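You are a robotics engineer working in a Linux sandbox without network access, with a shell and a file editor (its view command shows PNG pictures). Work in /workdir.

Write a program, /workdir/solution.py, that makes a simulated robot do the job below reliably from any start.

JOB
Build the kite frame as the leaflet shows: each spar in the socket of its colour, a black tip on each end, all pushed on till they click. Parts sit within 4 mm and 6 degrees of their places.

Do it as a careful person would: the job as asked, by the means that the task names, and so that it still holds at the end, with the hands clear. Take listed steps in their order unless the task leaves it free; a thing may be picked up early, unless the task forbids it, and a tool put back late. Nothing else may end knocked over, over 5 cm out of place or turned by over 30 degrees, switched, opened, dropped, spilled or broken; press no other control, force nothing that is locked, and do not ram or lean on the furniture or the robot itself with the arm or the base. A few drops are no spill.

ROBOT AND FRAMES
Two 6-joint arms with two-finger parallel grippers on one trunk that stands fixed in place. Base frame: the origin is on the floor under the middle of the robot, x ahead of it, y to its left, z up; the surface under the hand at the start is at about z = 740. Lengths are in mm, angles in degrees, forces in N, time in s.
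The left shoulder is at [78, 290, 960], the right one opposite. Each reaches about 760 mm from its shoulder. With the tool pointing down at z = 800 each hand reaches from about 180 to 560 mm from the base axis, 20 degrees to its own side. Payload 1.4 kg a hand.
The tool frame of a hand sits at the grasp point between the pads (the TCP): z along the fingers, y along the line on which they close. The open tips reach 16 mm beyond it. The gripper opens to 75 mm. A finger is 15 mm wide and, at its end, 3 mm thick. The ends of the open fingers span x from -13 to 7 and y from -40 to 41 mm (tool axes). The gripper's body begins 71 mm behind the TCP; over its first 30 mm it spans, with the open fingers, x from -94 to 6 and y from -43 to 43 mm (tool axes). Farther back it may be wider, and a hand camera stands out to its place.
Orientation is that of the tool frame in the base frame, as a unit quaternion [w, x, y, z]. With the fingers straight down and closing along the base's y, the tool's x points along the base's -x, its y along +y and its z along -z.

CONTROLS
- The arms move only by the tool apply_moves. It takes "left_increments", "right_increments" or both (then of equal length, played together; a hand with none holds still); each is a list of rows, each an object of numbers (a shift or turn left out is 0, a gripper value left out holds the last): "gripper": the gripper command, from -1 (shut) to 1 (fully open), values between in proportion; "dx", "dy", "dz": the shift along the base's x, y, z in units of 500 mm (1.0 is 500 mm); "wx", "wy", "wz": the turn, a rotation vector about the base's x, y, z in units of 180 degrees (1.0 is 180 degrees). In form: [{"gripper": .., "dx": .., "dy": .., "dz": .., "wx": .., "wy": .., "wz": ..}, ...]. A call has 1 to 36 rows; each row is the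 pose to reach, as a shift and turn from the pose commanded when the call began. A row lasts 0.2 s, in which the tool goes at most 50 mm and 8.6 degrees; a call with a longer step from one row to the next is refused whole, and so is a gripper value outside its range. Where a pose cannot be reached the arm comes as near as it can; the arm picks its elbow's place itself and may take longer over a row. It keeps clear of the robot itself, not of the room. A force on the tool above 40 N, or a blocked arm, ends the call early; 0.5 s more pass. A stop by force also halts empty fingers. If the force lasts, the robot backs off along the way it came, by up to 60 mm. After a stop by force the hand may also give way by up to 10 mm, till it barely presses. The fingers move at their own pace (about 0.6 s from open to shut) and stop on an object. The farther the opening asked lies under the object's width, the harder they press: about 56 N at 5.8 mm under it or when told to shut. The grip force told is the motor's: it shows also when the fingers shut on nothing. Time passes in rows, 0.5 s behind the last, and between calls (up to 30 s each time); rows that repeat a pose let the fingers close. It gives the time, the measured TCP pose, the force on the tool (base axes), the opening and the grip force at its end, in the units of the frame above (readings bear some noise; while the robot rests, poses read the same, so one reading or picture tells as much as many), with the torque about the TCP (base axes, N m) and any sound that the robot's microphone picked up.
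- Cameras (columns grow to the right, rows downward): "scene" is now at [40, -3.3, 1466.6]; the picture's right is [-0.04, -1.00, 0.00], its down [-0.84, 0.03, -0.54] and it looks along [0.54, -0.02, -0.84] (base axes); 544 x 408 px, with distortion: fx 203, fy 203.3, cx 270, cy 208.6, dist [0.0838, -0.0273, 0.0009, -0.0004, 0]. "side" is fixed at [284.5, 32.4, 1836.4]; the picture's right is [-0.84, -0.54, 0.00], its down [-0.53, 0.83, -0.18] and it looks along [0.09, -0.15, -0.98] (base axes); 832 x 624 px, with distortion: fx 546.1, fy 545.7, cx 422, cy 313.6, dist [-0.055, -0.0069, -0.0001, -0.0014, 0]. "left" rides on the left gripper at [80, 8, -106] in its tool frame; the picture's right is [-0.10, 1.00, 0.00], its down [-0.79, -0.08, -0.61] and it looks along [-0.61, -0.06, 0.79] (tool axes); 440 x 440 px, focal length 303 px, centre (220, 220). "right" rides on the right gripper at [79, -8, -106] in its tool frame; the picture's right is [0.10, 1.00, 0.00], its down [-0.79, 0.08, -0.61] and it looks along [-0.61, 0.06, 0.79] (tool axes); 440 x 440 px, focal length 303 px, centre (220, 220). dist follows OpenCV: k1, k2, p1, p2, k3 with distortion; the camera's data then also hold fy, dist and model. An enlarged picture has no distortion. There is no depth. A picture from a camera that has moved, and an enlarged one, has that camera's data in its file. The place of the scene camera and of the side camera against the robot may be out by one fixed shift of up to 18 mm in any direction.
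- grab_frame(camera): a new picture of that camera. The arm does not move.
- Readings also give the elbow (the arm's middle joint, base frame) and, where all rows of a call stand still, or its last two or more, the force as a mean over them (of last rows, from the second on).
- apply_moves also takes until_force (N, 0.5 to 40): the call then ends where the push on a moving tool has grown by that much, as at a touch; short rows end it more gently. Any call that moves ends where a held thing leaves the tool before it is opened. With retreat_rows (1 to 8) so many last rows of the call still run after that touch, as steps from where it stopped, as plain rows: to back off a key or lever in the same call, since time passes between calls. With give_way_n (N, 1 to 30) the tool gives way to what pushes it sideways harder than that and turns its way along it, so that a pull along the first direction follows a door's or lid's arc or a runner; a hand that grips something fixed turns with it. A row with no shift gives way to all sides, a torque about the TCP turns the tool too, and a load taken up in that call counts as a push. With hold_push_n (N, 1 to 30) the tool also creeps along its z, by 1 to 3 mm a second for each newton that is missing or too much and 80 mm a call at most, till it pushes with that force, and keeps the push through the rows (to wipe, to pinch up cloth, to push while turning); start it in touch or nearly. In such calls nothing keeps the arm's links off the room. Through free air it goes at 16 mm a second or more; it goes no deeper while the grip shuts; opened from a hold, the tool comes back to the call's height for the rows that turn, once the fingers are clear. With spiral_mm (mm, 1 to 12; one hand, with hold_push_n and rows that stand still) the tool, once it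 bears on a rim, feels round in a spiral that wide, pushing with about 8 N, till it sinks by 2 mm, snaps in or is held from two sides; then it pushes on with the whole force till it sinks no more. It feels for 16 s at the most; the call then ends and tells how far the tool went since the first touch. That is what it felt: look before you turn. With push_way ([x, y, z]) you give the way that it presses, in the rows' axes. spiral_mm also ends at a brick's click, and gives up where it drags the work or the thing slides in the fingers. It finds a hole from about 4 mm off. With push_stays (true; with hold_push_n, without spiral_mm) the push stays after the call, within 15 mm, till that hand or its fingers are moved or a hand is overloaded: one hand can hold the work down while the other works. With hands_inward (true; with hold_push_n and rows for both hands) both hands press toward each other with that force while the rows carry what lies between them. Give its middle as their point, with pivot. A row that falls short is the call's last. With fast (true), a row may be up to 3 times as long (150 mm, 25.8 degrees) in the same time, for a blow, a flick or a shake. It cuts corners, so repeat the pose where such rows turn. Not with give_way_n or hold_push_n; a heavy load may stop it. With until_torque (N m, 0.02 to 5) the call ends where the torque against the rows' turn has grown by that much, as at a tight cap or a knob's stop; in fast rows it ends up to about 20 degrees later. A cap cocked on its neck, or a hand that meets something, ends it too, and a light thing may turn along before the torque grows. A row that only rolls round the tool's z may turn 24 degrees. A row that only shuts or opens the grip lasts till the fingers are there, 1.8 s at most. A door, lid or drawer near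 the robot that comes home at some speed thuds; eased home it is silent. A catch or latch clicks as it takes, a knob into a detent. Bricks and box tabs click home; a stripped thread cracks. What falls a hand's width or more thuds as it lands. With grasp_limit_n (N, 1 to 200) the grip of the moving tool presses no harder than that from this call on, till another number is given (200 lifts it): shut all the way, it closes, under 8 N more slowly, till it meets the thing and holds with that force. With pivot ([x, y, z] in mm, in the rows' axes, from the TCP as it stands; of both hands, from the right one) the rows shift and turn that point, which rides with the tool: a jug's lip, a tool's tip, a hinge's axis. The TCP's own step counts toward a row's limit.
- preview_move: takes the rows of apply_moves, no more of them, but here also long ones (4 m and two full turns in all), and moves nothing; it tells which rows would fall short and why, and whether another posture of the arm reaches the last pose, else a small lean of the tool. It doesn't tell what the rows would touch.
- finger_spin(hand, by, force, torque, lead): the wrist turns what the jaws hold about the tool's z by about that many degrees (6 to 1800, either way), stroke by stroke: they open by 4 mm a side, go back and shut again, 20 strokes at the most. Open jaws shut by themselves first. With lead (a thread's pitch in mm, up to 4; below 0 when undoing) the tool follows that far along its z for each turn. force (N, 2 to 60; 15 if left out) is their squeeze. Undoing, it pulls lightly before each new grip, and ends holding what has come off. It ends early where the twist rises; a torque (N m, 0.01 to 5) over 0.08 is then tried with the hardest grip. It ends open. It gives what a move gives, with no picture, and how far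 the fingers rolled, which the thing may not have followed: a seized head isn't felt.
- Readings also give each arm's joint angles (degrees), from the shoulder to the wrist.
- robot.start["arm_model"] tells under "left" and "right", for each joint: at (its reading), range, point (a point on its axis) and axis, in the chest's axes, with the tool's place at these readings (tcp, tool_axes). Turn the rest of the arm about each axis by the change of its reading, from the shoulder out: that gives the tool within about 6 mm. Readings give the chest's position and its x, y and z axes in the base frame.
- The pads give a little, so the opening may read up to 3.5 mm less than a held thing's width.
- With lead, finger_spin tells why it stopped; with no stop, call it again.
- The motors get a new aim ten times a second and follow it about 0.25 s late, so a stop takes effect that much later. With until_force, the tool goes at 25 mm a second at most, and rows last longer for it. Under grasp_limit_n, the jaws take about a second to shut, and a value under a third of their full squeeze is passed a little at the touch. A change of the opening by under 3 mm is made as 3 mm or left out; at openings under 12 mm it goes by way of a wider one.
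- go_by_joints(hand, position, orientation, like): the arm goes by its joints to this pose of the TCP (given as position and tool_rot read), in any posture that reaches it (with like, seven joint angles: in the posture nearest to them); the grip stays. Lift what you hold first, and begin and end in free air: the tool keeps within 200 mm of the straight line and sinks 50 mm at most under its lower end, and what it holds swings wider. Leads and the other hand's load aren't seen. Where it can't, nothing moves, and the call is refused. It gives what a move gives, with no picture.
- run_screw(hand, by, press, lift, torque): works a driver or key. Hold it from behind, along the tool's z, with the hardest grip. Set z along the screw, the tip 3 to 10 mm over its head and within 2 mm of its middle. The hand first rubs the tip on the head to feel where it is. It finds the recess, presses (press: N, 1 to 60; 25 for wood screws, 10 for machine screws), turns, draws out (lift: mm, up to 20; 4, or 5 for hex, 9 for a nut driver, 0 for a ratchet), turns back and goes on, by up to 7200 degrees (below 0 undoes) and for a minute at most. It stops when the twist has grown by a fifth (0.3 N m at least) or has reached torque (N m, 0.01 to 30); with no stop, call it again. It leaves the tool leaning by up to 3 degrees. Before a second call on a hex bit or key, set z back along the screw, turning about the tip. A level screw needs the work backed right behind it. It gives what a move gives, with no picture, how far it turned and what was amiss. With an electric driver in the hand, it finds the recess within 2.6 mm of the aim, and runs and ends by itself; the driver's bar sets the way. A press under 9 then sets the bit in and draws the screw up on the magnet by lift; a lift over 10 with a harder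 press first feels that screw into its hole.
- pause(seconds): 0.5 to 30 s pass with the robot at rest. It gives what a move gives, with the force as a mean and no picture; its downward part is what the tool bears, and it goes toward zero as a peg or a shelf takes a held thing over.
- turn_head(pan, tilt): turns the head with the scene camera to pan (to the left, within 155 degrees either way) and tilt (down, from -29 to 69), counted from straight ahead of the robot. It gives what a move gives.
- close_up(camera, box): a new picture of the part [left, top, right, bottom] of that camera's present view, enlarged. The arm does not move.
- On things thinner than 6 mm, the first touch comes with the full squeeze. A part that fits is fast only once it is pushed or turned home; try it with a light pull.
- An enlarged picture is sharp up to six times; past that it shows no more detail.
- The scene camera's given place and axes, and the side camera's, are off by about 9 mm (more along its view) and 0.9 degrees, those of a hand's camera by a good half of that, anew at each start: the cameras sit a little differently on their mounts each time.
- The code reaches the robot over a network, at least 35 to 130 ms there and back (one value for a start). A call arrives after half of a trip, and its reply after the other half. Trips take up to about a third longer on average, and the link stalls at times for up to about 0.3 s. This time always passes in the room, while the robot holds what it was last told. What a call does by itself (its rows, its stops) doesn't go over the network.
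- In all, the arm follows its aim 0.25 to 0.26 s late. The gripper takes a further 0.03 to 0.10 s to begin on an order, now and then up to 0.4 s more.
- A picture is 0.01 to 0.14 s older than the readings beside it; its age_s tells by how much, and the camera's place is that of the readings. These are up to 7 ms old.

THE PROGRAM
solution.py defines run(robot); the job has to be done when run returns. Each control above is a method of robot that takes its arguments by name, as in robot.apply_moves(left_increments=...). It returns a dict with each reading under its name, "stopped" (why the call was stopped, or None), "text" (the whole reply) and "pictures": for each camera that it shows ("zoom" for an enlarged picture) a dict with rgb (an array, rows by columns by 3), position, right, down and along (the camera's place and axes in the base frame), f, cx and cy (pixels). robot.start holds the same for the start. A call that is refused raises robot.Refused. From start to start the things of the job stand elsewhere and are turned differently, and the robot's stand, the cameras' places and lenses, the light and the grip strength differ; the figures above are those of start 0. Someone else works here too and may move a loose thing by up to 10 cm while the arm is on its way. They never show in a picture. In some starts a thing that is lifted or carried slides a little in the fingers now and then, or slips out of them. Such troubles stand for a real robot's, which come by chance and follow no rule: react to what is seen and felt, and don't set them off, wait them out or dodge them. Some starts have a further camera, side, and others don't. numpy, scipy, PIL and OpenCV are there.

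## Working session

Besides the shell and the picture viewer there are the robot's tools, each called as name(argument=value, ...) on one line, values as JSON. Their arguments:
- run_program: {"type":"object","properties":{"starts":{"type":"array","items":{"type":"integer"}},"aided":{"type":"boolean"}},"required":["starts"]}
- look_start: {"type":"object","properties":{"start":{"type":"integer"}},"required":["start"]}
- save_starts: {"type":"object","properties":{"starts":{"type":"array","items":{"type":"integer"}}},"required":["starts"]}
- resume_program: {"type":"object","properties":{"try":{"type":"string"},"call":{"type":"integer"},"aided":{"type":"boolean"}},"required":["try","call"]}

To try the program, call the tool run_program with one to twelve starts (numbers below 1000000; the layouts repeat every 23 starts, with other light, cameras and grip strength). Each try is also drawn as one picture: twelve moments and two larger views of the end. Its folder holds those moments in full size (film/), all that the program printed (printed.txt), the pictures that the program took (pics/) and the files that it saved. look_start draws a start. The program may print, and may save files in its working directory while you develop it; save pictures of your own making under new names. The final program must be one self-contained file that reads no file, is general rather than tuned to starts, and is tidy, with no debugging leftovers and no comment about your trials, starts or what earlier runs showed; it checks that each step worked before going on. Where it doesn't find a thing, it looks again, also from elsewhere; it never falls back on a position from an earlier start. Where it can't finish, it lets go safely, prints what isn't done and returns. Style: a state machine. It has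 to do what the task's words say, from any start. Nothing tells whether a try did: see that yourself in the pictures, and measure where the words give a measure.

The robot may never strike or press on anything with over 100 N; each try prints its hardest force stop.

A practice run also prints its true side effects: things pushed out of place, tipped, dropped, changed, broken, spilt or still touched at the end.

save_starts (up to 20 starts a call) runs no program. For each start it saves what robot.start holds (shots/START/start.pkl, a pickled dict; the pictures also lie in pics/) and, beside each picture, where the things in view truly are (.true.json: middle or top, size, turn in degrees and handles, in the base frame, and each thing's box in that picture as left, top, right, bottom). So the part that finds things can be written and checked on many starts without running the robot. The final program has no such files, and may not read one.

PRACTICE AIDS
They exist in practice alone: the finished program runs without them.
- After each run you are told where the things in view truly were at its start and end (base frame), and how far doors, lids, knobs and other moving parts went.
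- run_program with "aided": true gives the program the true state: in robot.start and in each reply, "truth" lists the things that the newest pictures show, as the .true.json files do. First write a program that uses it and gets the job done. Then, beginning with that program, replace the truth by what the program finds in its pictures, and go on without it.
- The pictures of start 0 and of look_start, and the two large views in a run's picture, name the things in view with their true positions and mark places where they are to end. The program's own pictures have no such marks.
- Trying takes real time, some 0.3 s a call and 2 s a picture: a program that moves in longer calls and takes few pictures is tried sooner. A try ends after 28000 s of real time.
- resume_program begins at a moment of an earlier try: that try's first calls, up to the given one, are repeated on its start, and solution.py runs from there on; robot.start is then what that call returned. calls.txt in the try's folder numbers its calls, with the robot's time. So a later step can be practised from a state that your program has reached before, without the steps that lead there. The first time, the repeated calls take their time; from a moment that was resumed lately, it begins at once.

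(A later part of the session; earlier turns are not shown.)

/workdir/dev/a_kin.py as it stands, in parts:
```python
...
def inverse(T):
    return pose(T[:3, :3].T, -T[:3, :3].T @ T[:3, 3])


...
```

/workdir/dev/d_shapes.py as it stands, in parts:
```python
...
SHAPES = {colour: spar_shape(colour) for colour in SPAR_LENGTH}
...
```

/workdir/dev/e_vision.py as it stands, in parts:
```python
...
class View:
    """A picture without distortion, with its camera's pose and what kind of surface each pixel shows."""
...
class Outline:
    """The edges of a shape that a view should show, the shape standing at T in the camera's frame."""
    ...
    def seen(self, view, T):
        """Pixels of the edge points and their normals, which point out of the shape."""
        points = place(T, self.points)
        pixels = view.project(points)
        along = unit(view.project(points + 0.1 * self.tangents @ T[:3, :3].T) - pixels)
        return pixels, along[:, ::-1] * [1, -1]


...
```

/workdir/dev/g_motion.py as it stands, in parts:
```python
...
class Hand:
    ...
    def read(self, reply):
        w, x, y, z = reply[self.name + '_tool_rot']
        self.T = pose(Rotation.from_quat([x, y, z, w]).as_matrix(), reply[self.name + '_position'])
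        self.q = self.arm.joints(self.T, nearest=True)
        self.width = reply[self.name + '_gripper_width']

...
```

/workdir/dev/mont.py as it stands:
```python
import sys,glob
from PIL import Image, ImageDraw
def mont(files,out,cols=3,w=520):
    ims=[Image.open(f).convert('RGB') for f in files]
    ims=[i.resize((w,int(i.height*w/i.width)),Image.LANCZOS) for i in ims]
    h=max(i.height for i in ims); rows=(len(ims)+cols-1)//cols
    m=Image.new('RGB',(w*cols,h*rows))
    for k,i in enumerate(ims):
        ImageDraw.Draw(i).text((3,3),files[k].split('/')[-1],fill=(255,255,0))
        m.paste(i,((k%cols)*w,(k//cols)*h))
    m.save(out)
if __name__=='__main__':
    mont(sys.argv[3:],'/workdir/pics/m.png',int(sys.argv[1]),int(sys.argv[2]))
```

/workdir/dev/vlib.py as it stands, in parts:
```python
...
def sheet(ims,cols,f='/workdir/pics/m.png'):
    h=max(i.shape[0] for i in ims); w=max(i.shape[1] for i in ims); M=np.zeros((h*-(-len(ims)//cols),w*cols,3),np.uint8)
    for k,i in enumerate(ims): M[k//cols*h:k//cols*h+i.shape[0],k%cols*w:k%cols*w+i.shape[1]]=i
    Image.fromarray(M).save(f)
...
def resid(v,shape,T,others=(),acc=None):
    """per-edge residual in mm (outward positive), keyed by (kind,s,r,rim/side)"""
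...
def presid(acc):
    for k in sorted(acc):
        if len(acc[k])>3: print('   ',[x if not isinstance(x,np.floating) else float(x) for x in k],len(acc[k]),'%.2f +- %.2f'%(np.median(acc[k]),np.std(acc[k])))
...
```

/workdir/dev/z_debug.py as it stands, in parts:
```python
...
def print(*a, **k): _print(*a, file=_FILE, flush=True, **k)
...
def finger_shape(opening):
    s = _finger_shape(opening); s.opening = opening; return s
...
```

```bash
cd /workdir/runs/019_start0; ls -la --time-style=full-iso . | head -12; ls -la --time-style=full-iso ../../solution.py; sed -n 150,420p log.txt | grep -v '^      v[0-9]* \(blue\|yellow\|green\|red\) 0.[89]' | cut -c1-150
```

```text
total 48876
drwxr-xr-x  4 agent agent     4096 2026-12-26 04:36:21.230610163 +0000 .
drwxr-xr-x 19 agent agent     4096 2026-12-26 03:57:28.138714939 +0000 ..
-rw-r--r--  1 agent agent    15319 1970-01-01 00:00:00.000000000 +0000 calls.txt
drwxr-xr-x  2 agent agent     4096 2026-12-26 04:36:20.982610174 +0000 film
-rw-r--r--  1 agent agent  1113853 1970-01-01 00:00:00.000000000 +0000 film.png
-rw-r--r--  1 agent agent     1256 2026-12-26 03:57:29.499274308 +0000 job_0_survey.pkl
-rw-r--r--  1 agent agent   149666 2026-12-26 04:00:16.323497551 +0000 job_102_present.pkl
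-rw-r--r--  1 agent agent   149682 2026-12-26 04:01:01.959576249 +0000 job_120_choose.pkl
-rw-r--r--  1 agent agent   149682 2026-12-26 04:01:35.727432121 +0000 job_136_choose.pkl
-rw-r--r--  1 agent agent   149674 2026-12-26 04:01:50.335611213 +0000 job_144_choose.pkl
-rw-r--r--  1 agent agent   149666 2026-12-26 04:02:11.200949879 +0000 job_153_present.pkl
-rw-r--r-- 1 agent agent 82564 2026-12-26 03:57:04.939343204 +0000 ../../solution.py
[206 t=474] pick yellow [ 484.4 -204.   771.6] right
    width 4.5
[214 t=493] lay   right
    laid yellow [ 267.  -193.9  744.8] [2.6 9.7 0. ]
[221 t=508] plan yellow [ 267.  -193.9  744.8] 
    grasp working 0.0s
[221 t=508] pick yellow [ 267.  -193.9  744.8] right
    width 4.6
[229 t=522] present   
      v40 cross 0.90 d [-0.1  0.1  0.2] a 0.2
      v41 yellow 0.71 d [-0.7  0.5 -0.7] a 0.4
      v41 cross 0.89 d [-2.4 -7.9  6. ] a 5.3
[236 t=540] align   
      v42 yellow 0.74 d [-0.4 -0.1 -0.1] a 0.6
      v42 cross 0.86 d [0.4 2.6 0.5] a 1.4
      v43 yellow 0.79 d [ 0.7  0.  -0.5] a 0.3
      v43 cross 0.95 d [ 0.1  0.2 -0. ] a 0.4
      v44 yellow 0.79 d [-0.3 -0.2  0.4] a 0.1
      v44 cross 0.95 d [-0.2 -0.5  0.2] a 0.2
      v45 yellow 0.77 d [ 0.  -0.2 -0.2] a 0.3
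      v45 cross 0.95 d [-0.3 -0.9 -0.6] a 0.3
      v46 yellow 0.78 d [-0.  -0.1 -0.4] a 0.2
      v46 cross 0.94 d [0.5 1.5 0.1] a 0.2
      v47 yellow 0.78 d [ 0.1  0.3 -0.1] a 0.1
      v47 cross 0.92 d [-0.6 -1.2 -0.1] a 0.2
      v48 yellow 0.77 d [-0.1 -0.3  0.1] a 0.1
      v48 cross 0.93 d [0.1 0.5 0.1] a 0.1
[249 t=561] insert   
in [-20.2   5.6   7.6]
[254 t=594] align   
      v49 cross 0.92 d [ 0.1  0.8 -0.1] a 1.3
      v50 cross 0.96 d [ 0.  -0.5  0.1] a 0.9
[257 t=598] insert   
in [-4.1  2.7  4.3]
[262 t=630] align   
      v51 cross 0.85 d [ 1.8 -1.  -0.3] a 0.5
      v52 cross 0.87 d [0.1 0.6 0.6] a 0.2
[265 t=634] insert   
in [-22.    9.6   4.5]
[270 t=667] align   
      v53 cross 0.88 d [0.2 0.7 0.7] a 0.1
      v54 cross 0.85 d [-0.3 -0.1 -0.2] a 0.3
      v55 yellow 0.79 d [-0.5 -0.   0.1] a 0.3
      v55 cross 0.89 d [-0.6 -0.6 -0.2] a 0.2
[275 t=674] insert   
in [-13.    3.3   7.8]
[277 t=690] press   
press 10 [-16.9   2.8   8.4] []
press 15 [-17.9   2.9   8.9] []
press 20 [-17.8   3.1   8.8] []
press 25 [-17.9   3.1   9. ] []
press 30 [-24.8   7.3  10.9] []
pull [-5.1 -4.7 -1.9]
press: the part is not fast
[284 t=727] recover   
[286 t=735] present   
      v56 yellow 0.35 d [6.1 0.6 7. ] a 1.8
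[287 t=735] lay   right
    laid yellow [ 267.  -173.9  744.8] [2.6 9.7 0. ]
[295 t=752] plan yellow [ 267.  -173.9  744.8] 
    grasp working 0.0s
[295 t=752] pick yellow [ 267.  -173.9  744.8] right
    width 4.5
[303 t=766] present   
      v60 cross 0.89 d [ 0.2 -0.4 -0.1] a 0.6
      v61 yellow 0.61 d [-0.5 -0.1 -1.5] a 0.5
      v61 cross 0.89 d [-0.8 -5.8  6.1] a 4.6
[309 t=783] align   
      v62 yellow 0.75 d [-0.1  0.4  0.2] a 0.3
      v62 cross 0.87 d [-0.1  0.2 -0.2] a 1.6
      v63 yellow 0.78 d [-0.1 -0.2 -0.3] a 0.2
      v63 cross 0.93 d [0.4 0.5 0.7] a 1.1
      v64 yellow 0.78 d [ 0.4  0.2 -0.1] a 0.1
      v64 cross 0.89 d [-0.4 -0.3 -0.3] a 0.2
[314 t=791] insert   
in [-2.3  1.5  4.2]
[319 t=824] align   
      v65 yellow 0.75 d [-0.   0.3  0. ] a 0.2
      v65 cross 0.90 d [ 0.2 -0.1 -0.6] a 1.1
      v66 yellow 0.77 d [-0.  -0.5  0.1] a 0.1
      v66 cross 0.96 d [0.8 0.5 1.1] a 0.9
      v67 yellow 0.75 d [-0.4  0.3  0.5] a 0.0
      v67 cross 0.95 d [-0.5  0.  -0.1] a 0.1
      v68 yellow 0.76 d [ 0.  -0.4 -0.2] a 0.3
      v68 cross 0.94 d [-0.2 -0.3 -0.5] a 0.1
[326 t=836] insert   
in [-22.7   9.5   3.9]
insert: the part does not find its seat
[328 t=852] recover   
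[330 t=860] present   
      v70 cross 0.90 d [-0.3 -0.8 -0.5] a 0.2
      v71 yellow 0.61 d [ 0.3 -0.2 -1.2] a 0.0
      v71 cross 0.89 d [-1.  -6.3  5.8] a 5.4
[336 t=876] align   
      v72 yellow 0.76 d [-0.3  0.3 -0. ] a 0.2
      v72 cross 0.95 d [0.  1.8 1. ] a 1.1
      v73 yellow 0.78 d [ 0.2 -0.  -0. ] a 0.0
      v73 cross 0.91 d [-0.2  0.2  0.5] a 0.5
      v74 yellow 0.76 d [-0.1 -0.1  0.2] a 0.3
      v74 cross 0.91 d [-0.4  0.2 -0.3] a 0.3
      v75 yellow 0.78 d [0. 0. 0.] a 0.2
      v75 cross 0.94 d [ 0.5 -0.2 -0. ] a 0.4
      v76 yellow 0.76 d [ 0.2  0.  -0. ] a 0.3
      v76 cross 0.95 d [-0.1  0.  -0.1] a 0.2
[345 t=890] insert   
in [-19.7   7.4   7.5]
[350 t=924] align   
      v77 yellow 0.76 d [-0.5  0.1  0.3] a 0.4
      v77 cross 0.94 d [-0.5 -0.6 -0.2] a 0.2
      v78 yellow 0.74 d [ 0.2  0.1 -0.1] a 0.1
      v78 cross 0.88 d [-0.1  0.1 -0.1] a 0.1
[353 t=927] insert   
in [-3.4  2.1  3.7]
[358 t=961] align   
      v79 yellow 0.77 d [ 0.1 -0.4 -0.4] a 0.2
      v79 cross 0.88 d [ 1.  -1.1 -0.9] a 1.1
      v80 yellow 0.75 d [0.1 0.2 0.4] a 0.1
      v80 cross 0.93 d [0.9 2.  1.4] a 0.8
      v81 yellow 0.76 d [-0.2  0.1  0.4] a 0.2
      v81 cross 0.95 d [-0.2 -0.4 -0.2] a 0.2
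      v82 yellow 0.76 d [ 0.2  0.  -0.4] a 0.2
      v82 cross 0.92 d [-0.2 -0.5  0.4] a 0.2
      v83 yellow 0.75 d [ 0.2 -0.3 -0.6] a 0.4
      v83 cross 0.89 d [-0.2  0.1 -0.7] a 0.2
[367 t=976] insert   
in [-20.4  10.1   5.3]
[372 t=1009] align   
      v84 yellow 0.75 d [0.1 0.4 0.6] a 0.4
      v84 cross 0.92 d [-0.4  0.7  0.5] a 0.0
      v85 yellow 0.78 d [-0.6 -0.4 -0. ] a 0.1
      v85 cross 0.86 d [ 0.  -1.3 -0.5] a 0.2
      v86 yellow 0.74 d [0.  0.4 0.2] a 0.1
      v86 cross 0.92 d [-0.4  0.1 -0.1] a 0.3
      v87 yellow 0.76 d [ 0.2 -0.4 -0.2] a 0.1
      v87 cross 0.91 d [ 0.8  0.8 -0.1] a 0.0
      v88 yellow 0.75 d [ 0.1  0.1 -0.1] a 0.3
      v88 cross 0.89 d [-0.2 -0.4  0.5] a 0.2
      v89 yellow 0.75 d [-0.5  0.1  0.1] a 0.3
      v89 cross 0.89 d [ 0.1  0.4 -0.1] a 0.1
[383 t=1026] insert   
in [-3.   1.5  4.6]
[388 t=1060] align   
      v90 yellow 0.75 d [ 0.3 -0.  -0.1] a 0.1
      v90 cross 0.90 d [ 0.2 -0.2 -0.9] a 0.9
      v91 yellow 0.76 d [ 0.1 -0.  -0.1] a 0.2
      v91 cross 0.94 d [1.  1.1 1.9] a 0.9
      v92 yellow 0.75 d [-0.4 -0.7 -0. ] a 0.1
      v92 cross 0.92 d [-0.7 -1.1 -1.7] a 0.1
      v93 yellow 0.74 d [-0.2  0.6  0.8] a 0.4
      v93 cross 0.94 d [0.2 0.8 0.9] a 0.1
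      v94 yellow 0.77 d [ 0.5 -0.4 -0.3] a 0.3
      v94 cross 0.93 d [-0.6 -1.2 -0.6] a 0.1
      v95 yellow 0.77 d [-0.2  0.5 -0.3] a 0.4
      v95 cross 0.92 d [0.5 0.8 0.5] a 0.1
[399 t=1078] insert   
in [-22.7  10.6   5.5]
insert: the part does not find its seat
[401 t=1094] recover   
[403 t=1102] present   
      v97 cross 0.89 d [-0.2  0.6 -0.1] a 0.1
      v98 yellow 0.64 d [ 0.3  0.  -1.5] a 0.2
      v98 cross 0.89 d [-1.2 -6.7  6.4] a 4.7
[409 t=1118] align   
      v99 yellow 0.73 d [-0.1  0.  -0.8] a 0.3
      v99 cross 0.94 d [1.  2.4 1.1] a 0.8
      v100 yellow 0.75 d [-0.2 -0.   0.2] a 1.1
      v100 cross 0.87 d [-0.9  0.4 -0.1] a 0.1
      v101 cross 0.94 d [ 0.5 -1.1 -0.2] a 0.1
      v102 yellow 0.76 d [-0.6  0.7  0.3] a 0.6
      v102 cross 0.96 d [0.5 0.6 0.4] a 0.1
[416 t=1129] insert   
in [-19.9   7.3   7.3]
[421 t=1162] align   
      v103 yellow 0.77 d [ 0.3 -0.  -0.3] a 0.4
      v103 cross 0.92 d [-0.5 -0.4 -0.9] a 0.2
      v104 yellow 0.75 d [-0.3 -0.3  0.3] a 0.1
      v104 cross 0.87 d [-0.5 -0.3 -0.1] a 0.2
      v105 yellow 0.76 d [-0.  -0.1 -0.2] a 0.1
      v105 cross 0.89 d [-0.2  0.  -0. ] a 0.1
      v106 yellow 0.75 d [ 0.2  0.  -0.1] a 0.3
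      v106 cross 0.93 d [-0.1 -0.4 -0.3] a 0.0
      v107 yellow 0.74 d [0.3 0.1 0.4] a 0.4
      v107 cross 0.91 d [0.  0.1 0.4] a 0.2
      v108 yellow 0.76 d [-0.4  0.3  0.1] a 0.4
      v108 cross 0.87 d [0.3 0.8 0.3] a 0.1
[432 t=1179] insert   
in [-3.3  2.8  2.7]
[437 t=1212] align   
      v109 yellow 0.77 d [-0.  -0.   0.2] a 0.1
      v109 cross 0.88 d [ 1.4  0.6 -0.2] a 2.0
      v110 yellow 0.77 d [-0.1 -0.3 -0.3] a 0.1
      v110 cross 0.97 d [-0.  -1.1 -0.2] a 1.2
      v111 yellow 0.77 d [0.5 0.1 0. ] a 0.2
      v111 cross 0.94 d [-0.3  0.3  0.3] a 0.8
      v112 yellow 0.76 d [-0.2  0.3  0.4] a 0.2
      v112 cross 0.90 d [-0.5 -0.6 -0.2] a 0.2
[444 t=1223] insert   
in [-21.6   8.4   3.9]
[449 t=1256] align   
      v113 yellow 0.76 d [-0.1  0.1 -0.5] a 0.0
      v113 cross 0.89 d [-0.1  0.2  0.8] a 0.1
      v114 yellow 0.76 d [ 0.  -0.4  0.4] a 0.1
      v114 cross 0.86 d [-0.3  0.8 -0.3] a 0.7
      v115 yellow 0.75 d [-0.5  0.1  0.3] a 0.1
      v115 cross 0.90 d [1.  0.5 0.4] a 0.5
      v116 yellow 0.76 d [ 0.5 -0.  -0.6] a 0.1
      v116 cross 0.91 d [-0.6 -0.9 -0.6] a 0.0
      v117 yellow 0.75 d [-0.1 -0.2  0.1] a 0.2
      v117 cross 0.88 d [-0.6 -0.4 -0.5] a 0.2
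      v118 yellow 0.76 d [0.1 0.  0.3] a 0.1
      v118 cross 0.90 d [0.2 0.2 0.2] a 0.3
[460 t=1274] insert   
in [-16.3   2.2   9. ]
[462 t=1290] press   
press 10 [-17.4   2.2   9.8] []
press 15 [-17.5   1.8   9.3] []
press 20 [-17.3   2.3  10. ] []
press 25 [-18.2   2.5   9.2] []
press 30 [-21.8   4.6   9.3] []
pull [-1.9 -0.9 -0.5]
press: the part is not fast
[469 t=1326] recover   
[471 t=1334] present   
      v120 cross 0.88 d [ 0.4 -0.5 -0.1] a 0.4
      v121 yellow 0.62 d [0.3 0.1 0.5] a 0.4
      v121 cross 0.82 d [-3.2 -5.4  6.1] a 5.3
[477 t=1350] align   
      v122 yellow 0.67 d [-0.2  0.1 -0.8] a 0.8
      v122 cross 0.91 d [0.6 3.5 1.6] a 2.7
      v123 yellow 0.70 d [-0.1 -0.4  1.3] a 0.6
      v123 cross 0.85 d [-0.1 -1.1 -0.1] a 2.1
      v124 yellow 0.66 d [-0.1  0.4  0.9] a 1.2
align: the part has shifted in the fingers
[482 t=1357] recover   
[484 t=1366] present   
      v126 cross 0.90 d [0.1 0.3 0.4] a 0.1
      v127 yellow 0.59 d [ 0.6  0.2 -1.6] a 0.8
      v127 cross 0.81 d [-4.1 -6.4  5.5] a 5.2
[490 t=1382] align   
      v128 yellow 0.69 d [-0.3 -0.2  0.2] a 0.5
      v128 cross 0.90 d [1.  3.7 0.9] a 2.3
      v129 yellow 0.69 d [-0.   0.3  0.2] a 0.3
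      v129 cross 0.84 d [-0.  -0.5  0.6] a 2.1
      v130 yellow 0.67 d [ 0.3 -0.5  0.2] a 0.2
      v130 cross 0.84 d [-0.2 -0.  -0.6] a 0.1
[495 t=1389] insert   
in [-16.6  -3.3   1.9]
[497 t=1404] press   
press 10 [-17.2  -3.6   1.7] []
   >> 499 None ['heard: snap']
press 15 [-17.3  -4.1   2.1] ['heard: snap']
pull [-13.   -3.4   1.3]
```

```bash
cd /workdir/dev; cat >> vlib.py <<'E'
def loadrun(run):
    d=pickle.load(open(glob.glob(f'/workdir/runs/{run}*/tracks.pkl')[0],'rb')); return d['views'],d['tracks']
def mkview(v):
    rgb=cv2.imdecode(v['png'],1); R=v['T'][:3,:3]
    return View(dict(rgb=rgb,right=R[:,0],down=R[:,1],along=R[:,2],position=v['T'][:3,3],f=v['f'],cx=v['centre'][0],cy=v['centre'][1]),v['tint'])
def oth(t): return [(SHAPES[n] if isinstance(n,str) else finger_shape(n),T) for n,T in t['others']]
def showv(V,TR,ns,cols=3,s=1,raw=False):
    ims=[]
    for n in ns:
        v=mkview(V[n]); im=None; ts=[t for t in TR if t['view']==n]
        if len(ts)>3: ts=[max(ts,key=lambda t:t['support'])]
        im=cv2.resize(((v.rgb/255)**.7*255).astype(np.uint8),None,fx=s,fy=s,interpolation=cv2.INTER_CUBIC); C=inverse(v.T)
        for t in ([] if raw else ts):
            o=Outline(v,SHAPES[t['name']],C@t['T'],[(a,C@b) for a,b in oth(t)]); px,_=o.seen(v,C@t['T'])
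            for p,k in zip(px,o.outer): cv2.circle(im,tuple(int(round(x)) for x in ((p+.5)*s-.5)*4),3,(255,0,255) if k else (0,255,255),-1,cv2.LINE_AA,2)
        cv2.putText(im,f"v{n} "+' '.join('%.2f'%t['support'] for t in ts),(3,14),0,.5,(255,255,255),1); ims.append(im)
    sheet(ims,cols)
E
python3 - <<'E'
exec(open('vlib.py').read())
V,TR=loadrun('019'); print(mkview(V[25]).size, V[25]['f'])
showv(V,TR,[25,33,48,130],2,1)
E
```

```text
[440 440] 693.6
```

View /workdir/pics/m.png

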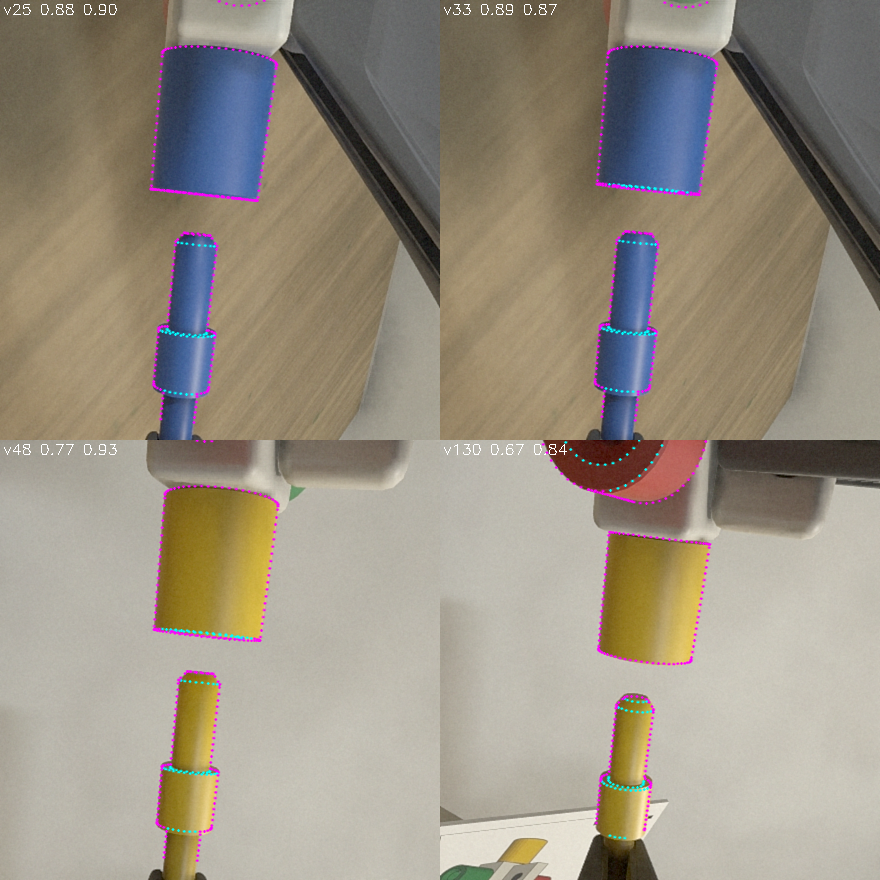

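```bash
cd /workdir/dev; export OMP_NUM_THREADS=1 OPENBLAS_NUM_THREADS=1; python3 - <<'E'
exec(open('vlib.py').read())
V,TR=loadrun('019')
for name,states in (('cross',('pick',)),('cross',('align',)),('spar',('pick',)),('spar',('align',))):
    acc={}; n=0
    for t in TR:
        if t['state'] in states and (t['name']==name or (name=='spar' and t['name'] in ('blue','green','red'))) and t['support']>.8:
            a=resid(mkview(V[t['view']]),SHAPES[t['name']],t['T'],oth(t)); n+=1
            for k,v in a.items():
                acc.setdefault((('wood' if k[0]=='wood' else 'c'),)+k[1:],[]).extend(v)
            if n>14: break
    print(name,states,n); presid(acc)
E
```

```text
cross ('pick',) 4
    ['c', 'rim', 13.0, 8.7, True] 8 -0.25 +- 0.15
    ['c', 'rim', 13.0, 8.8, True] 78 -0.21 +- 0.22
    ['c', 'rim', 32.0, 6.0, False] 97 0.06 +- 0.36
    ['c', 'rim', 32.0, 6.0, True] 5 0.12 +- 0.08
    ['c', 'rim', 32.0, 8.7, True] 23 0.02 +- 0.18
    ['c', 'rim', 32.0, 8.8, False] 58 0.07 +- 0.29
    ['c', 'rim', 32.0, 8.8, True] 325 -0.03 +- 0.21
    ['c', 'side', 8, 9.0, True] 51 0.02 +- 0.16
    ['c', 'side', 16, 9.0, True] 156 0.02 +- 0.13
    ['c', 'side', 24, 8.5, True] 7 -0.03 +- 0.01
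    ['c', 'side', 24, 9.0, True] 193 -0.01 +- 0.16
cross ('align',) 15
    ['c', 'rim', 13.0, 8.8, True] 334 0.01 +- 0.09
    ['c', 'rim', 32.0, 6.0, False] 146 -0.13 +- 0.36
    ['c', 'rim', 32.0, 6.0, True] 305 0.06 +- 0.12
    ['c', 'rim', 32.0, 8.8, False] 138 -0.02 +- 0.30
    ['c', 'rim', 32.0, 8.8, True] 488 -0.02 +- 0.13
    ['c', 'side', 8, 9.0, True] 75 0.00 +- 0.06
    ['c', 'side', 16, 8.5, True] 8 -0.01 +- 0.01
    ['c', 'side', 16, 9.0, True] 231 -0.00 +- 0.06
    ['c', 'side', 24, 8.5, True] 8 -0.01 +- 0.00
    ['c', 'side', 24, 9.0, True] 232 -0.02 +- 0.06
spar ('pick',) 15
    ['c', 'rim', 0.0, 2.2, False] 17 -0.01 +- 0.36
    ['c', 'rim', 0.0, 2.2, True] 123 -0.01 +- 0.14
    ['c', 'rim', 1.5, 3.5, False] 43 -0.07 +- 0.51
    ['c', 'rim', 1.5, 3.5, True] 48 -0.06 +- 0.29
    ['c', 'rim', 16.0, 3.5, False] 113 0.02 +- 0.27
    ['c', 'rim', 16.0, 5.0, False] 128 -0.17 +- 0.33
    ['c', 'rim', 16.0, 5.0, True] 130 0.22 +- 0.34
    ['c', 'rim', 26.0, 3.1, False] 20 0.10 +- 0.46
    ['c', 'rim', 26.0, 5.0, False] 73 0.12 +- 0.27
    ['c', 'rim', 26.0, 5.0, True] 146 0.18 +- 0.32
    ['c', 'rim', 53.5, 3.1, True] 134 0.00 +- 0.20
    ['c', 'side', 0, 2.5, True] 16 -0.02 +- 0.07
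    ['c', 'side', 0, 3.0, True] 30 -0.05 +- 0.10
    ['c', 'side', 0, 3.5, True] 166 -0.13 +- 0.08
    ['c', 'side', 8, 3.5, False] 12 0.03 +- 0.33
    ['c', 'side', 8, 3.5, True] 198 -0.07 +- 0.16
    ['c', 'side', 16, 5.0, True] 212 0.03 +- 0.12
    ['c', 'side', 24, 3.0, True] 130 -0.01 +- 0.24
    ['c', 'side', 24, 5.0, True] 50 -0.01 +- 0.15
    ['c', 'side', 32, 3.0, True] 212 0.01 +- 0.13
    ['c', 'side', 40, 3.0, True] 214 0.02 +- 0.12
    ['c', 'side', 48, 3.0, True] 152 0.03 +- 0.09
    ['wood', 'side', 48, 3.0, True] 55 -0.00 +- 0.31
    ['wood', 'side', 56, 3.0, True] 212 -0.01 +- 0.04
    ['wood', 'side', 64, 3.0, True] 214 -0.01 +- 0.04
    ['wood', 'side', 72, 3.0, True] 187 -0.01 +- 0.08
    ['wood', 'side', 80, 3.0, True] 117 0.04 +- 0.10
    ['wood', 'side', 88, 3.0, True] 64 0.01 +- 0.09
spar ('align',) 15
    ['c', 'rim', 0.0, 2.2, True] 195 0.04 +- 0.12
    ['c', 'rim', 1.5, 3.5, False] 72 -0.09 +- 0.37
    ['c', 'rim', 1.5, 3.5, True] 28 0.01 +- 0.15
    ['c', 'rim', 16.0, 3.5, False] 171 -0.09 +- 0.26
    ['c', 'rim', 16.0, 5.0, False] 175 -0.01 +- 0.14
    ['c', 'rim', 16.0, 5.0, True] 148 0.10 +- 0.22
    ['c', 'rim', 26.0, 5.0, False] 78 0.36 +- 0.29
    ['c', 'rim', 26.0, 5.0, True] 161 0.20 +- 0.24
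    ['c', 'side', 0, 2.5, True] 30 -0.04 +- 0.04
    ['c', 'side', 0, 3.0, True] 30 -0.12 +- 0.03
    ['c', 'side', 0, 3.5, True] 180 -0.10 +- 0.03
    ['c', 'side', 8, 3.5, False] 6 0.02 +- 0.22
    ['c', 'side', 8, 3.5, True] 228 -0.12 +- 0.13
    ['c', 'side', 16, 5.0, True] 240 0.03 +- 0.01
    ['c', 'side', 24, 3.0, True] 150 -0.12 +- 0.17
    ['c', 'side', 24, 5.0, True] 60 0.03 +- 0.01
    ['c', 'side', 32, 3.0, True] 26 -0.13 +- 0.03
```

```bash
cd /workdir/dev; cat e4.py; sed -n 150,170p ../runs/019_start0/calls.txt; sed -n 420,640p ../runs/019_start0/log.txt | grep -v '^      v[0-9]* \(blue\|yellow\|green\|red\|cross\) 0.[6789]' | cut -c1-150 | head -120
```

```text
def run(robot):
    b=Bot(robot); b.grip={'left':-1,'right':-1}
    try: main(b)
    finally: b.save()
def main(b):
    b.shot('left',[80,120,200,240]);b.shot('right',[150,80,290,220])
    c=b.thing('centre cross'); print(c,b.thing('red spar'))
    print(b.T('left'),b.T('right'))
150 268.9 s apply_moves
151 270.6 s apply_moves
152 271.8 s apply_moves
153 273.1 s apply_moves
154 273.2 s close_up
155 273.6 s close_up
156 278.9 s apply_moves
157 285.2 s apply_moves
158 285.4 s close_up
159 290.0 s apply_moves
160 290.1 s close_up
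161 293.4 s apply_moves
162 293.5 s close_up
163 296.8 s apply_moves
164 296.9 s close_up
165 305.3 s apply_moves
166 312.8 s apply_moves
167 320.7 s apply_moves
168 328.6 s apply_moves
169 330.2 s apply_moves
170 330.3 s close_up
pull [-13.   -3.4   1.3]
[502 t=1434] release   
[505 t=1444] inspect green [ 446.6 -222.2  755. ] 
    at [ 454.7 -225.3  768.8] axis [ 8.5 -5.3 -0.1] support 0.94
[509 t=1450] plan green [ 454.7 -225.3  768.8] 
    grasp (array([  0.,   0., -10.]), 4.8) 1.3s
[509 t=1450] pick green [ 454.7 -225.3  768.8] right
    width 4.5
[517 t=1471] lay   right
    laid green [ 259.1 -159.1  744.8] [ 7.1 -7.1  0. ]
[524 t=1483] plan green [ 259.1 -159.1  744.8] 
    grasp working 0.0s
[524 t=1483] pick green [ 259.1 -159.1  744.8] right
    width 4.5
[532 t=1497] present   
[538 t=1510] align   
[543 t=1517] insert   
in [-3.2  7.  -2.1]
[548 t=1551] align   
[555 t=1561] insert   
in [-16.3  -2.7   2.2]
[557 t=1577] press   
press 10 [-16.6  -2.7   2.2] []
   >> 559 None ['right hand out of reach, approached as far as the arm can: row 9 (row 9: the arm would meet the other arm; short by 12.0 mm and 2.0 d
press: a move was cut short: out of reach
[559 t=1584] recover   
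   >> 561 stopped in row 9 (right hand): the force on the tool passed its limit at 40 N (the readings are from after the stop); the commanded pose is 
recover: a move was cut short: stopped in row 9 (right hand): the force on the tool passed its limit at 40 N (the readings are from after the stop); t
[561 t=1590] recover   
[561 t=1590] present   
      v146 green 0.45 d [-0.4 -2.9 -9.7] a 4.6
   >> 564 None ['stops so far: 1, the hardest at 40 N']
   >> 565 None ['stops so far: 1, the hardest at 40 N']
      v148 green 0.58 d [1.3 2.  1.7] a 2.5
   >> 567 None ['stops so far: 1, the hardest at 40 N']
[567 t=1602] align   
   >> 569 None ['stops so far: 1, the hardest at 40 N']
align: the part has shifted in the fingers
[570 t=1606] recover   
   >> 571 None ['stops so far: 1, the hardest at 40 N']
   >> 572 None ['stops so far: 1, the hardest at 40 N']
[572 t=1613] present   
[573 t=1613] lay   right
   >> 574 None ['stops so far: 1, the hardest at 40 N']
   >> 577 None ['stops so far: 1, the hardest at 40 N']
   >> 578 None ['stops so far: 1, the hardest at 40 N']
   >> 579 None ['stops so far: 1, the hardest at 40 N']
   >> 580 None ['stops so far: 1, the hardest at 40 N']
   >> 581 None ['stops so far: 1, the hardest at 40 N']
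    laid green [ 287.  -313.9  744.8] [2.6 9.7 0. ]
[581 t=1629] plan green [ 287.  -313.9  744.8] 
    grasp working 0.0s
[581 t=1629] pick green [ 287.  -313.9  744.8] right
   >> 582 None ['stops so far: 1, the hardest at 40 N']
   >> 583 None ['stops so far: 1, the hardest at 40 N']
   >> 585 None ['stops so far: 1, the hardest at 40 N']
   >> 587 None ['stops so far: 1, the hardest at 40 N']
   >> 588 None ['stops so far: 1, the hardest at 40 N']
   >> 589 None ['stops so far: 1, the hardest at 40 N']
   >> 590 None ['stops so far: 1, the hardest at 40 N']
    width 4.5
[590 t=1644] present   
   >> 593 None ['stops so far: 1, the hardest at 40 N']
   >> 594 None ['stops so far: 1, the hardest at 40 N']
   >> 596 None ['stops so far: 1, the hardest at 40 N']
[596 t=1658] align   
   >> 598 None ['stops so far: 1, the hardest at 40 N']
[599 t=1662] insert   
   >> 600 None ['stops so far: 1, the hardest at 40 N']
   >> 601 None ['stops so far: 1, the hardest at 40 N']
in [-13.5  -3.2   1.9]
[601 t=1678] press   
   >> 602 None ['stops so far: 1, the hardest at 40 N']
press 10 [-15.9  -5.3   4.3] []
   >> 603 None ['heard: snap', 'stops so far: 1, the hardest at 40 N']
press 15 [-17.5  -6.    4.8] ['heard: snap']
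   >> 604 None ['stops so far: 1, the hardest at 40 N']
   >> 605 None ['stops so far: 1, the hardest at 40 N']
pull [-12.3  -5.7   4.6]
   >> 606 None ['stops so far: 1, the hardest at 40 N']
[606 t=1707] release   
   >> 607 None ['stops so far: 1, the hardest at 40 N']
   >> 608 None ['stops so far: 1, the hardest at 40 N']
   >> 609 None ['stops so far: 1, the hardest at 40 N']
[609 t=1715] inspect red [ 502.6 -136.5  755. ] 
   >> 610 None ['stops so far: 1, the hardest at 40 N']
   >> 611 None ['stops so far: 1, the hardest at 40 N']
    at [ 509.8 -141.7  768.2] axis [ 8.4 -5.5  0.6] support 0.93
[613 t=1720] plan red [ 509.8 -141.7  768.2] 
    grasp (array([ 1.7,  0. , -9.8]), 4.8) 1.0s
[613 t=1720] pick red [ 509.8 -141.7  768.2] right
   >> 614 None ['stops so far: 1, the hardest at 40 N']
   >> 615 None ['stops so far: 1, the hardest at 40 N']
   >> 617 None ['stops so far: 1, the hardest at 40 N']
   >> 619 None ['stops so far: 1, the hardest at 40 N']
   >> 621 None ['stops so far: 1, the hardest at 40 N']
   >> 622 None ['stops so far: 1, the hardest at 40 N']
   >> 623 None ['stops so far: 1, the hardest at 40 N']
   >> 624 None ['stops so far: 1, the hardest at 40 N']
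    width 4.3
[624 t=1745] lay   right
   >> 625 None ['stops so far: 1, the hardest at 40 N']
   >> 628 None ['stops so far: 1, the hardest at 40 N']
   >> 629 None ['stops so far: 1, the hardest at 40 N']
   >> 630 None ['stops so far: 1, the hardest at 40 N']
   >> 631 None ['stops so far: 1, the hardest at 40 N']
   >> 632 None ['stops so far: 1, the hardest at 40 N']
    laid red [279.1 -99.1 744.8] [ 7.1 -7.1  0. ]
[632 t=1759] plan red [279.1 -99.1 744.8] 
    grasp working 0.0s
[632 t=1759] pick red [279.1 -99.1 744.8] right
   >> 633 None ['stops so far: 1, the hardest at 40 N']
   >> 634 None ['stops so far: 1, the hardest at 40 N']
   >> 636 None ['stops so far: 1, the hardest at 40 N']
   >> 638 None ['stops so far: 1, the hardest at 40 N']
   >> 639 None ['stops so far: 1, the hardest at 40 N']
   >> 640 None ['stops so far: 1, the hardest at 40 N']
   >> 641 None ['stops so far: 1, the hardest at 40 N']
    width 4.5
[641 t=1774] present   
```

```bash
cd /workdir/dev; tail -42 ../runs/019_start0/log.txt | grep -v 'stops so far' | cut -c1-150; ls ../runs/019_start0/pics | sed -n 14,40p | tr '\n' ' '; cat t12.py
```

```text
[644 t=1778] recover   
recover: a pose is out of reach
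[644 t=1778] recover   
recover: a pose is out of reach
[644 t=1778] recover   
recover: a pose is out of reach
[644 t=1778] recover   
recover: a pose is out of reach
[644 t=1778] recover   
recover: a pose is out of reach
[644 t=1778] recover   
recover: a pose is out of reach
[644 t=1778] recover   
recover: a pose is out of reach
[644 t=1778] recover   
recover: a pose is out of reach
[644 t=1778] recover   
recover: a pose is out of reach
[644 t=1778] recover   
recover: a pose is out of reach
[644 t=1778] give_up   
[644 t=1778] recover   
while letting go: a pose is out of reach
[644 t=1778] lay   right
    laid red [ 366.5 -196.6  744.8] [-5.   8.7  0. ]
[652 t=1797] lay   left
    laid cross [480. 180. 754.] [2.6 9.7 0. ]
[660 t=1814] finish   
Not done: red spar, tip of the blue spar, tip of the yellow spar, tip of the green spar, tip of the red spar
005_zoom.png 006_zoom.json 006_zoom.png 008_zoom.json 008_zoom.png 009_zoom.json 009_zoom.png 010_zoom.json 010_zoom.png 011_zoom.json 011_zoom.png 012_zoom.json 012_zoom.png 013_zoom.json 013_zoom.png 014_zoom.json 014_zoom.png 015_zoom.json 015_zoom.png 016_zoom.json 016_zoom.png 017_zoom.json 017_zoom.png 018_zoom.json 018_zoom.png 021_left.json 021_left.png # offline posture optimiser on the production models
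exec(open('/workdir/dev/vlib.py').read())
st=pickle.load(open('shots/3/start.pkl','rb')); HL,HR=Hand('left',st),Hand('right',st)
def ffq(arm,q,F,P):
    sh,el,wr,ha,T=arm.chain(q)
    ac=np.stack([-np.sin(q[:,0]),np.cos(q[:,0]),0*q[:,0]],-1)
    fi=(axis_turns(2,q[:,0])@axis_turns(1,q[:,1]+q[:,2]+q[:,3]))[...,0]
    ax=np.stack([0*ac+EZ,ac,ac,ac,fi,T[:,:3,2]],1); pt=np.stack([0*ac+arm.base,sh,el,wr,ha,ha],1)
    return (ax*np.cross(P[:,None]-pt,F[:,None])).sum(-1)/STIFFNESS
def raygap(c,P,balls):
    d=P-c; L=np.linalg.norm(d,axis=-1,keepdims=True); u=d/L
    v=balls[...,:3]-c[:,None]; t=np.clip((v*u[:,None]).sum(-1),25,L-12)
    return (np.linalg.norm(v-t[...,None]*u[:,None],axis=-1)-balls[...,3]).min(1)
FMAX=float(os.environ.get('FMAX',27))
def margins(x,step):
    sort,col=step; N=len(x); r=np.radians(x[:,3:])
    F=np.tile(np.eye(4),(N,1,1)); F[:,:3,:3]=axis_turns(2,r[:,0])@axis_turns(1,r[:,1])@axis_turns(0,r[:,2])@turn(EZ,-SOCKET_YAW[col]); F[:,:3,3]=x[:,:3]
    Ro=np.tile(np.eye(4),(N,1,1)); Ro[:,:3,:3]=axis_turns(0,r[:,3]); S=F@seat_in_frame(sort,col); P=S@Ro; u=S[:,:3,0]; M=S[:,:3,3]
    fitted=LEAFLET[:LEAFLET.index(step)]; H=WORKING['cross'].T; G=WORKING[sort].T
    part=Part(col if sort=='spar' else 'tip',np.zeros(3))
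    BH=Body(HL,7,carry(inverse(H),frame_balls(fitted))); BI=Body(HR,13,carry(inverse(G),part.balls())); BO=Body(HR,30)
    home=P@shift(-16)@G; look=(home if sort=='spar' else P@shift(8)@G)@shift(z=-55); out=P@shift(12)@G
    TI=[home,out,look,out@shift(z=-55),home@shift(z=-55)]
    qH=HL.arm.joints(F@H); qI=[HR.arm.joints(T) for T in TI]; m={}
    qHf=qH+ffq(HL.arm,qH,FMAX*u,M); qIf=qI[0]+ffq(HR.arm,qI[0],-FMAX*u,M)
    m['jH']=joint_room(qH)-4; m['jI']=np.min([joint_room(q) for q in qI],0)-8; m['jF']=np.minimum(joint_room(qHf)+3,joint_room(qIf))
    qH,qHf,qIf=[np.nan_to_num(q) for q in (qH,qHf,qIf)]; qI=[np.nan_to_num(q) for q in qI]
    hb=carry(F@H,hand_balls(8,1)); fb=carry(F,frame_balls(fitted)); oH,lH,kH=BH.at(qH); Hall=np.concatenate([hb,lH],1)
    ib=hand_balls(26,-1); body=ib[np.r_[4:9,13:len(ib)]]; g=[];gf=[];room=[]
    for T,q in zip(TI,qI):
        o,l,k=BI.at(q); pb=carry(T@inverse(G),part.balls()[1:]); g.append(ball_gap(np.concatenate([carry(T,ib),l,pb],1),Hall))
        gf.append(ball_gap(np.concatenate([carry(T,body),l],1),fb))
        mm=BI.margins(q,BH.at(qH)); room.append(mm[:,:6].min(1))
    m['look']=BI.margins(qI[2],BH.at(qH))[:,6]+18
    m['hands']=np.min(g,0)*.8; m['frame']=np.min(gf,0)
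    room.append(BH.margins(qH,BI.at(qI[0]))[:,:6].min(1)); m['room']=np.min(room,0)*.7+10
    m['wrist']=(np.minimum(ball_gap(kH,BI.at(qI[0])[2])-25,ball_gap(BH.at(qHf)[2],BI.at(qIf)[2]))-155)*.5
    cI=(P@shift(6)@G@np.array([80,-8,-106,1.]))[:,:3]; cL=(look@np.array([80,-8,-106,1.]))[:,:3]
    m['see']=np.minimum(raygap(cI,M-6*u,hb),raygap(cL,M-8*u,hb))*1.5+5
    m['_ffmm']=np.maximum(np.linalg.norm(HL.arm.tool(qHf)[:,:3,3]-(F@H)[:,:3,3],axis=1),np.linalg.norm(HR.arm.tool(qIf)[:,:3,3]-home[:,:3,3],axis=1))
    m['_down']=np.degrees(np.arccos(-unit(M-cI)[:,2]))
    return m
def score(x,step):
    m=margins(x,step); v=np.nan_to_num(np.array([a for k,a in m.items() if k[0]!='_']),nan=-100)
    return -4*np.log(np.exp(-np.clip(v,-300,40)/4).sum(0))-.03*(x[:,2]-800)-.03*(abs(x[:,4])+abs(x[:,5]))-.01*m['_ffmm']-.06*np.maximum(m["_down"],50)
LO=np.array([335,-200,790,-180,-45,-70,-110.]); HI=np.array([620,380,950,180,45,70,110.])
def solve(step,seed=0,n=100,it=60):
    r=np.random.default_rng(seed); X=r.uniform(LO,HI,(1000,7)); X[:60]=np.clip(np.array(POSTURES[step])+r.normal(size=(60,7))*[40,40,20,12,8,8,12],LO,HI)
    S=score(X,step); k=np.argsort(-S)[:n]; X,S=X[k],S[k]
    for i in range(it):
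        a,b,d=(X[r.integers(0,n,n)] for _ in range(3)); best=X[np.argsort(-S)[r.integers(0,max(3,n//5),n)]]
        Y=X+.6*(best-X)+.6*(b-d); Y=np.where(r.random((n,7))<.9,Y,X); Y=np.clip(Y,LO,HI); T=score(Y,step)
        w=T>S; X[w]=Y[w]; S[w]=T[w]
    return X[S.argmax()]
def show(step,x): print(step,'%.1f'%score(x[None],step)[0],tuple(np.round(x).astype(int).tolist()),' '.join(f'{k}={v[0]:.0f}' for k,v in margins(x[None],step).items()),flush=True)
if __name__=='__main__':
  for step in LEAFLET:
    show(step,solve(step))
```

```bash
cd /workdir; tail -56 runs/019_start0/log.txt | head -16| grep -v 'stops so far' | cut -c1-150; python3 dev/mont.py 5 260 $(ls runs/019_start0/pics/0{21,23,25,27,30,32,34,36,38}_*.png 2>/dev/null); ls runs/019_start0/pics/0[23]*.png | xargs -n1 basename | tr '\n' ' '
```

```text
    width 4.5
[641 t=1774] present   
      v165 red 0.87 d [-0.   1.3  1.5] a 0.3
      v166 cross 0.82 d [-0.2  0.1 -0.2] a 0.5
present: a move was cut short: out of reach
[644 t=1778] recover   
recover: a pose is out of reach
[644 t=1778] recover   
recover: a pose is out of reach
[644 t=1778] recover   
recover: a pose is out of reach
[644 t=1778] recover   
recover: a pose is out of reach
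021_left.png 023_left.png 025_left.png 028_left.png 032_right.png 034_right.png 036_right.png 038_right.png 
```

View /workdir/pics/m.png

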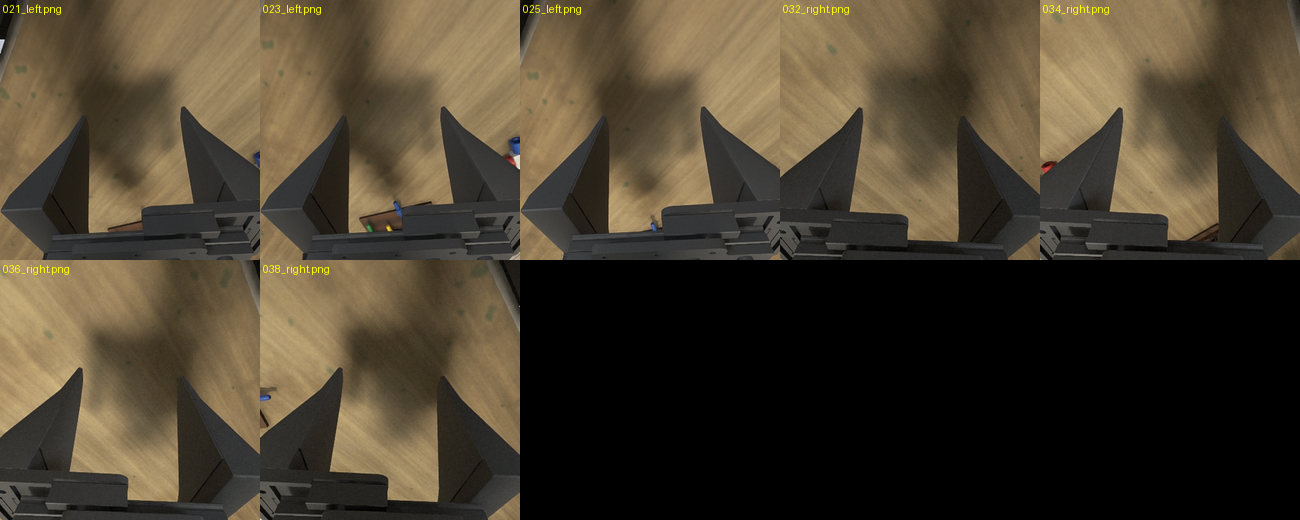

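```bash
cd /workdir; grep -n 'out of reach,' runs/019_start0/log.txt | cut -c1-420; python3 - <<'E'
import pickle,numpy as np
np.set_printoptions(precision=1,suppress=True,linewidth=200)
st=pickle.load(open('shots/0/start.pkl','rb')); print([k for k in st]); print(st['arm_model']['left'])
E
```

```text
55:   >> 74 None ["left hand out of reach, approached as far as the arm can: row 2 (row 2: the arm would meet the robot's body; short by 5.0 mm and 0.0 degrees)"]
465:   >> 559 None ['right hand out of reach, approached as far as the arm can: row 9 (row 9: the arm would meet the other arm; short by 12.0 mm and 2.0 degrees)']
585:   >> 644 None ['left hand out of reach, approached as far as the arm can: row 8 (row 8: joint 4 at its end (1 is at the shoulder); short by 4.0 mm and 3.0 degrees)', 'stops so far: 1, the hardest at 40 N']
['stopped', 'text', 'time', 'left_position', 'left_tool_rot', 'left_ft_force', 'left_wrist_torque', 'left_gripper_width', 'left_grasp_force', 'left_joint angles', 'left_elbow', 'right_position', 'right_tool_rot', 'right_ft_force', 'right_wrist_torque', 'right_gripper_width', 'right_grasp_force', 'right_joint angles', 'right_elbow', 'chest position', 'chest axes', 'head pan, tilt', 'pictures', 'arm_model']
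{'at': [28.48, 11.12, 0.0, 96.49, 71.99, 89.48, 28.28], 'range': [[-148.0, 173.0], [-88.0, 118.0], [0.0, 0.0], [2.0, 175.0], [-88.0, 88.0], [2.0, 178.0], [-118.0, 118.0]], 'point': [[60.0, 300.0, -40.9], [77.6, 290.4, 0.0], [77.6, 290.4, 0.0], [122.3, 266.2, 259.0], [343.5, 146.2, 242.1], [378.7, 127.1, 168.4], [344.1, 145.5, 132.8]], 'axis': [[0.0, 0.0, -1.0], [0.4768, 0.879, 0.0], [0.0, 0.0, 0.0], [0.4768, 0.879, 0.0], [0.4768, 0.879, 0.0], [0.879, -0.4768, 0.007], [-0.0018, 0.0113, 0.9999]], 'slides': [False, False, False, False, False, False, False], 'tcp': [300.3, 144.2, 1.7], 'tool_axes': [[-1.0, 0.0034, -0.0019], [0.0034, 0.9999, -0.0113], [0.0018, -0.0113, -0.9999]]}
```

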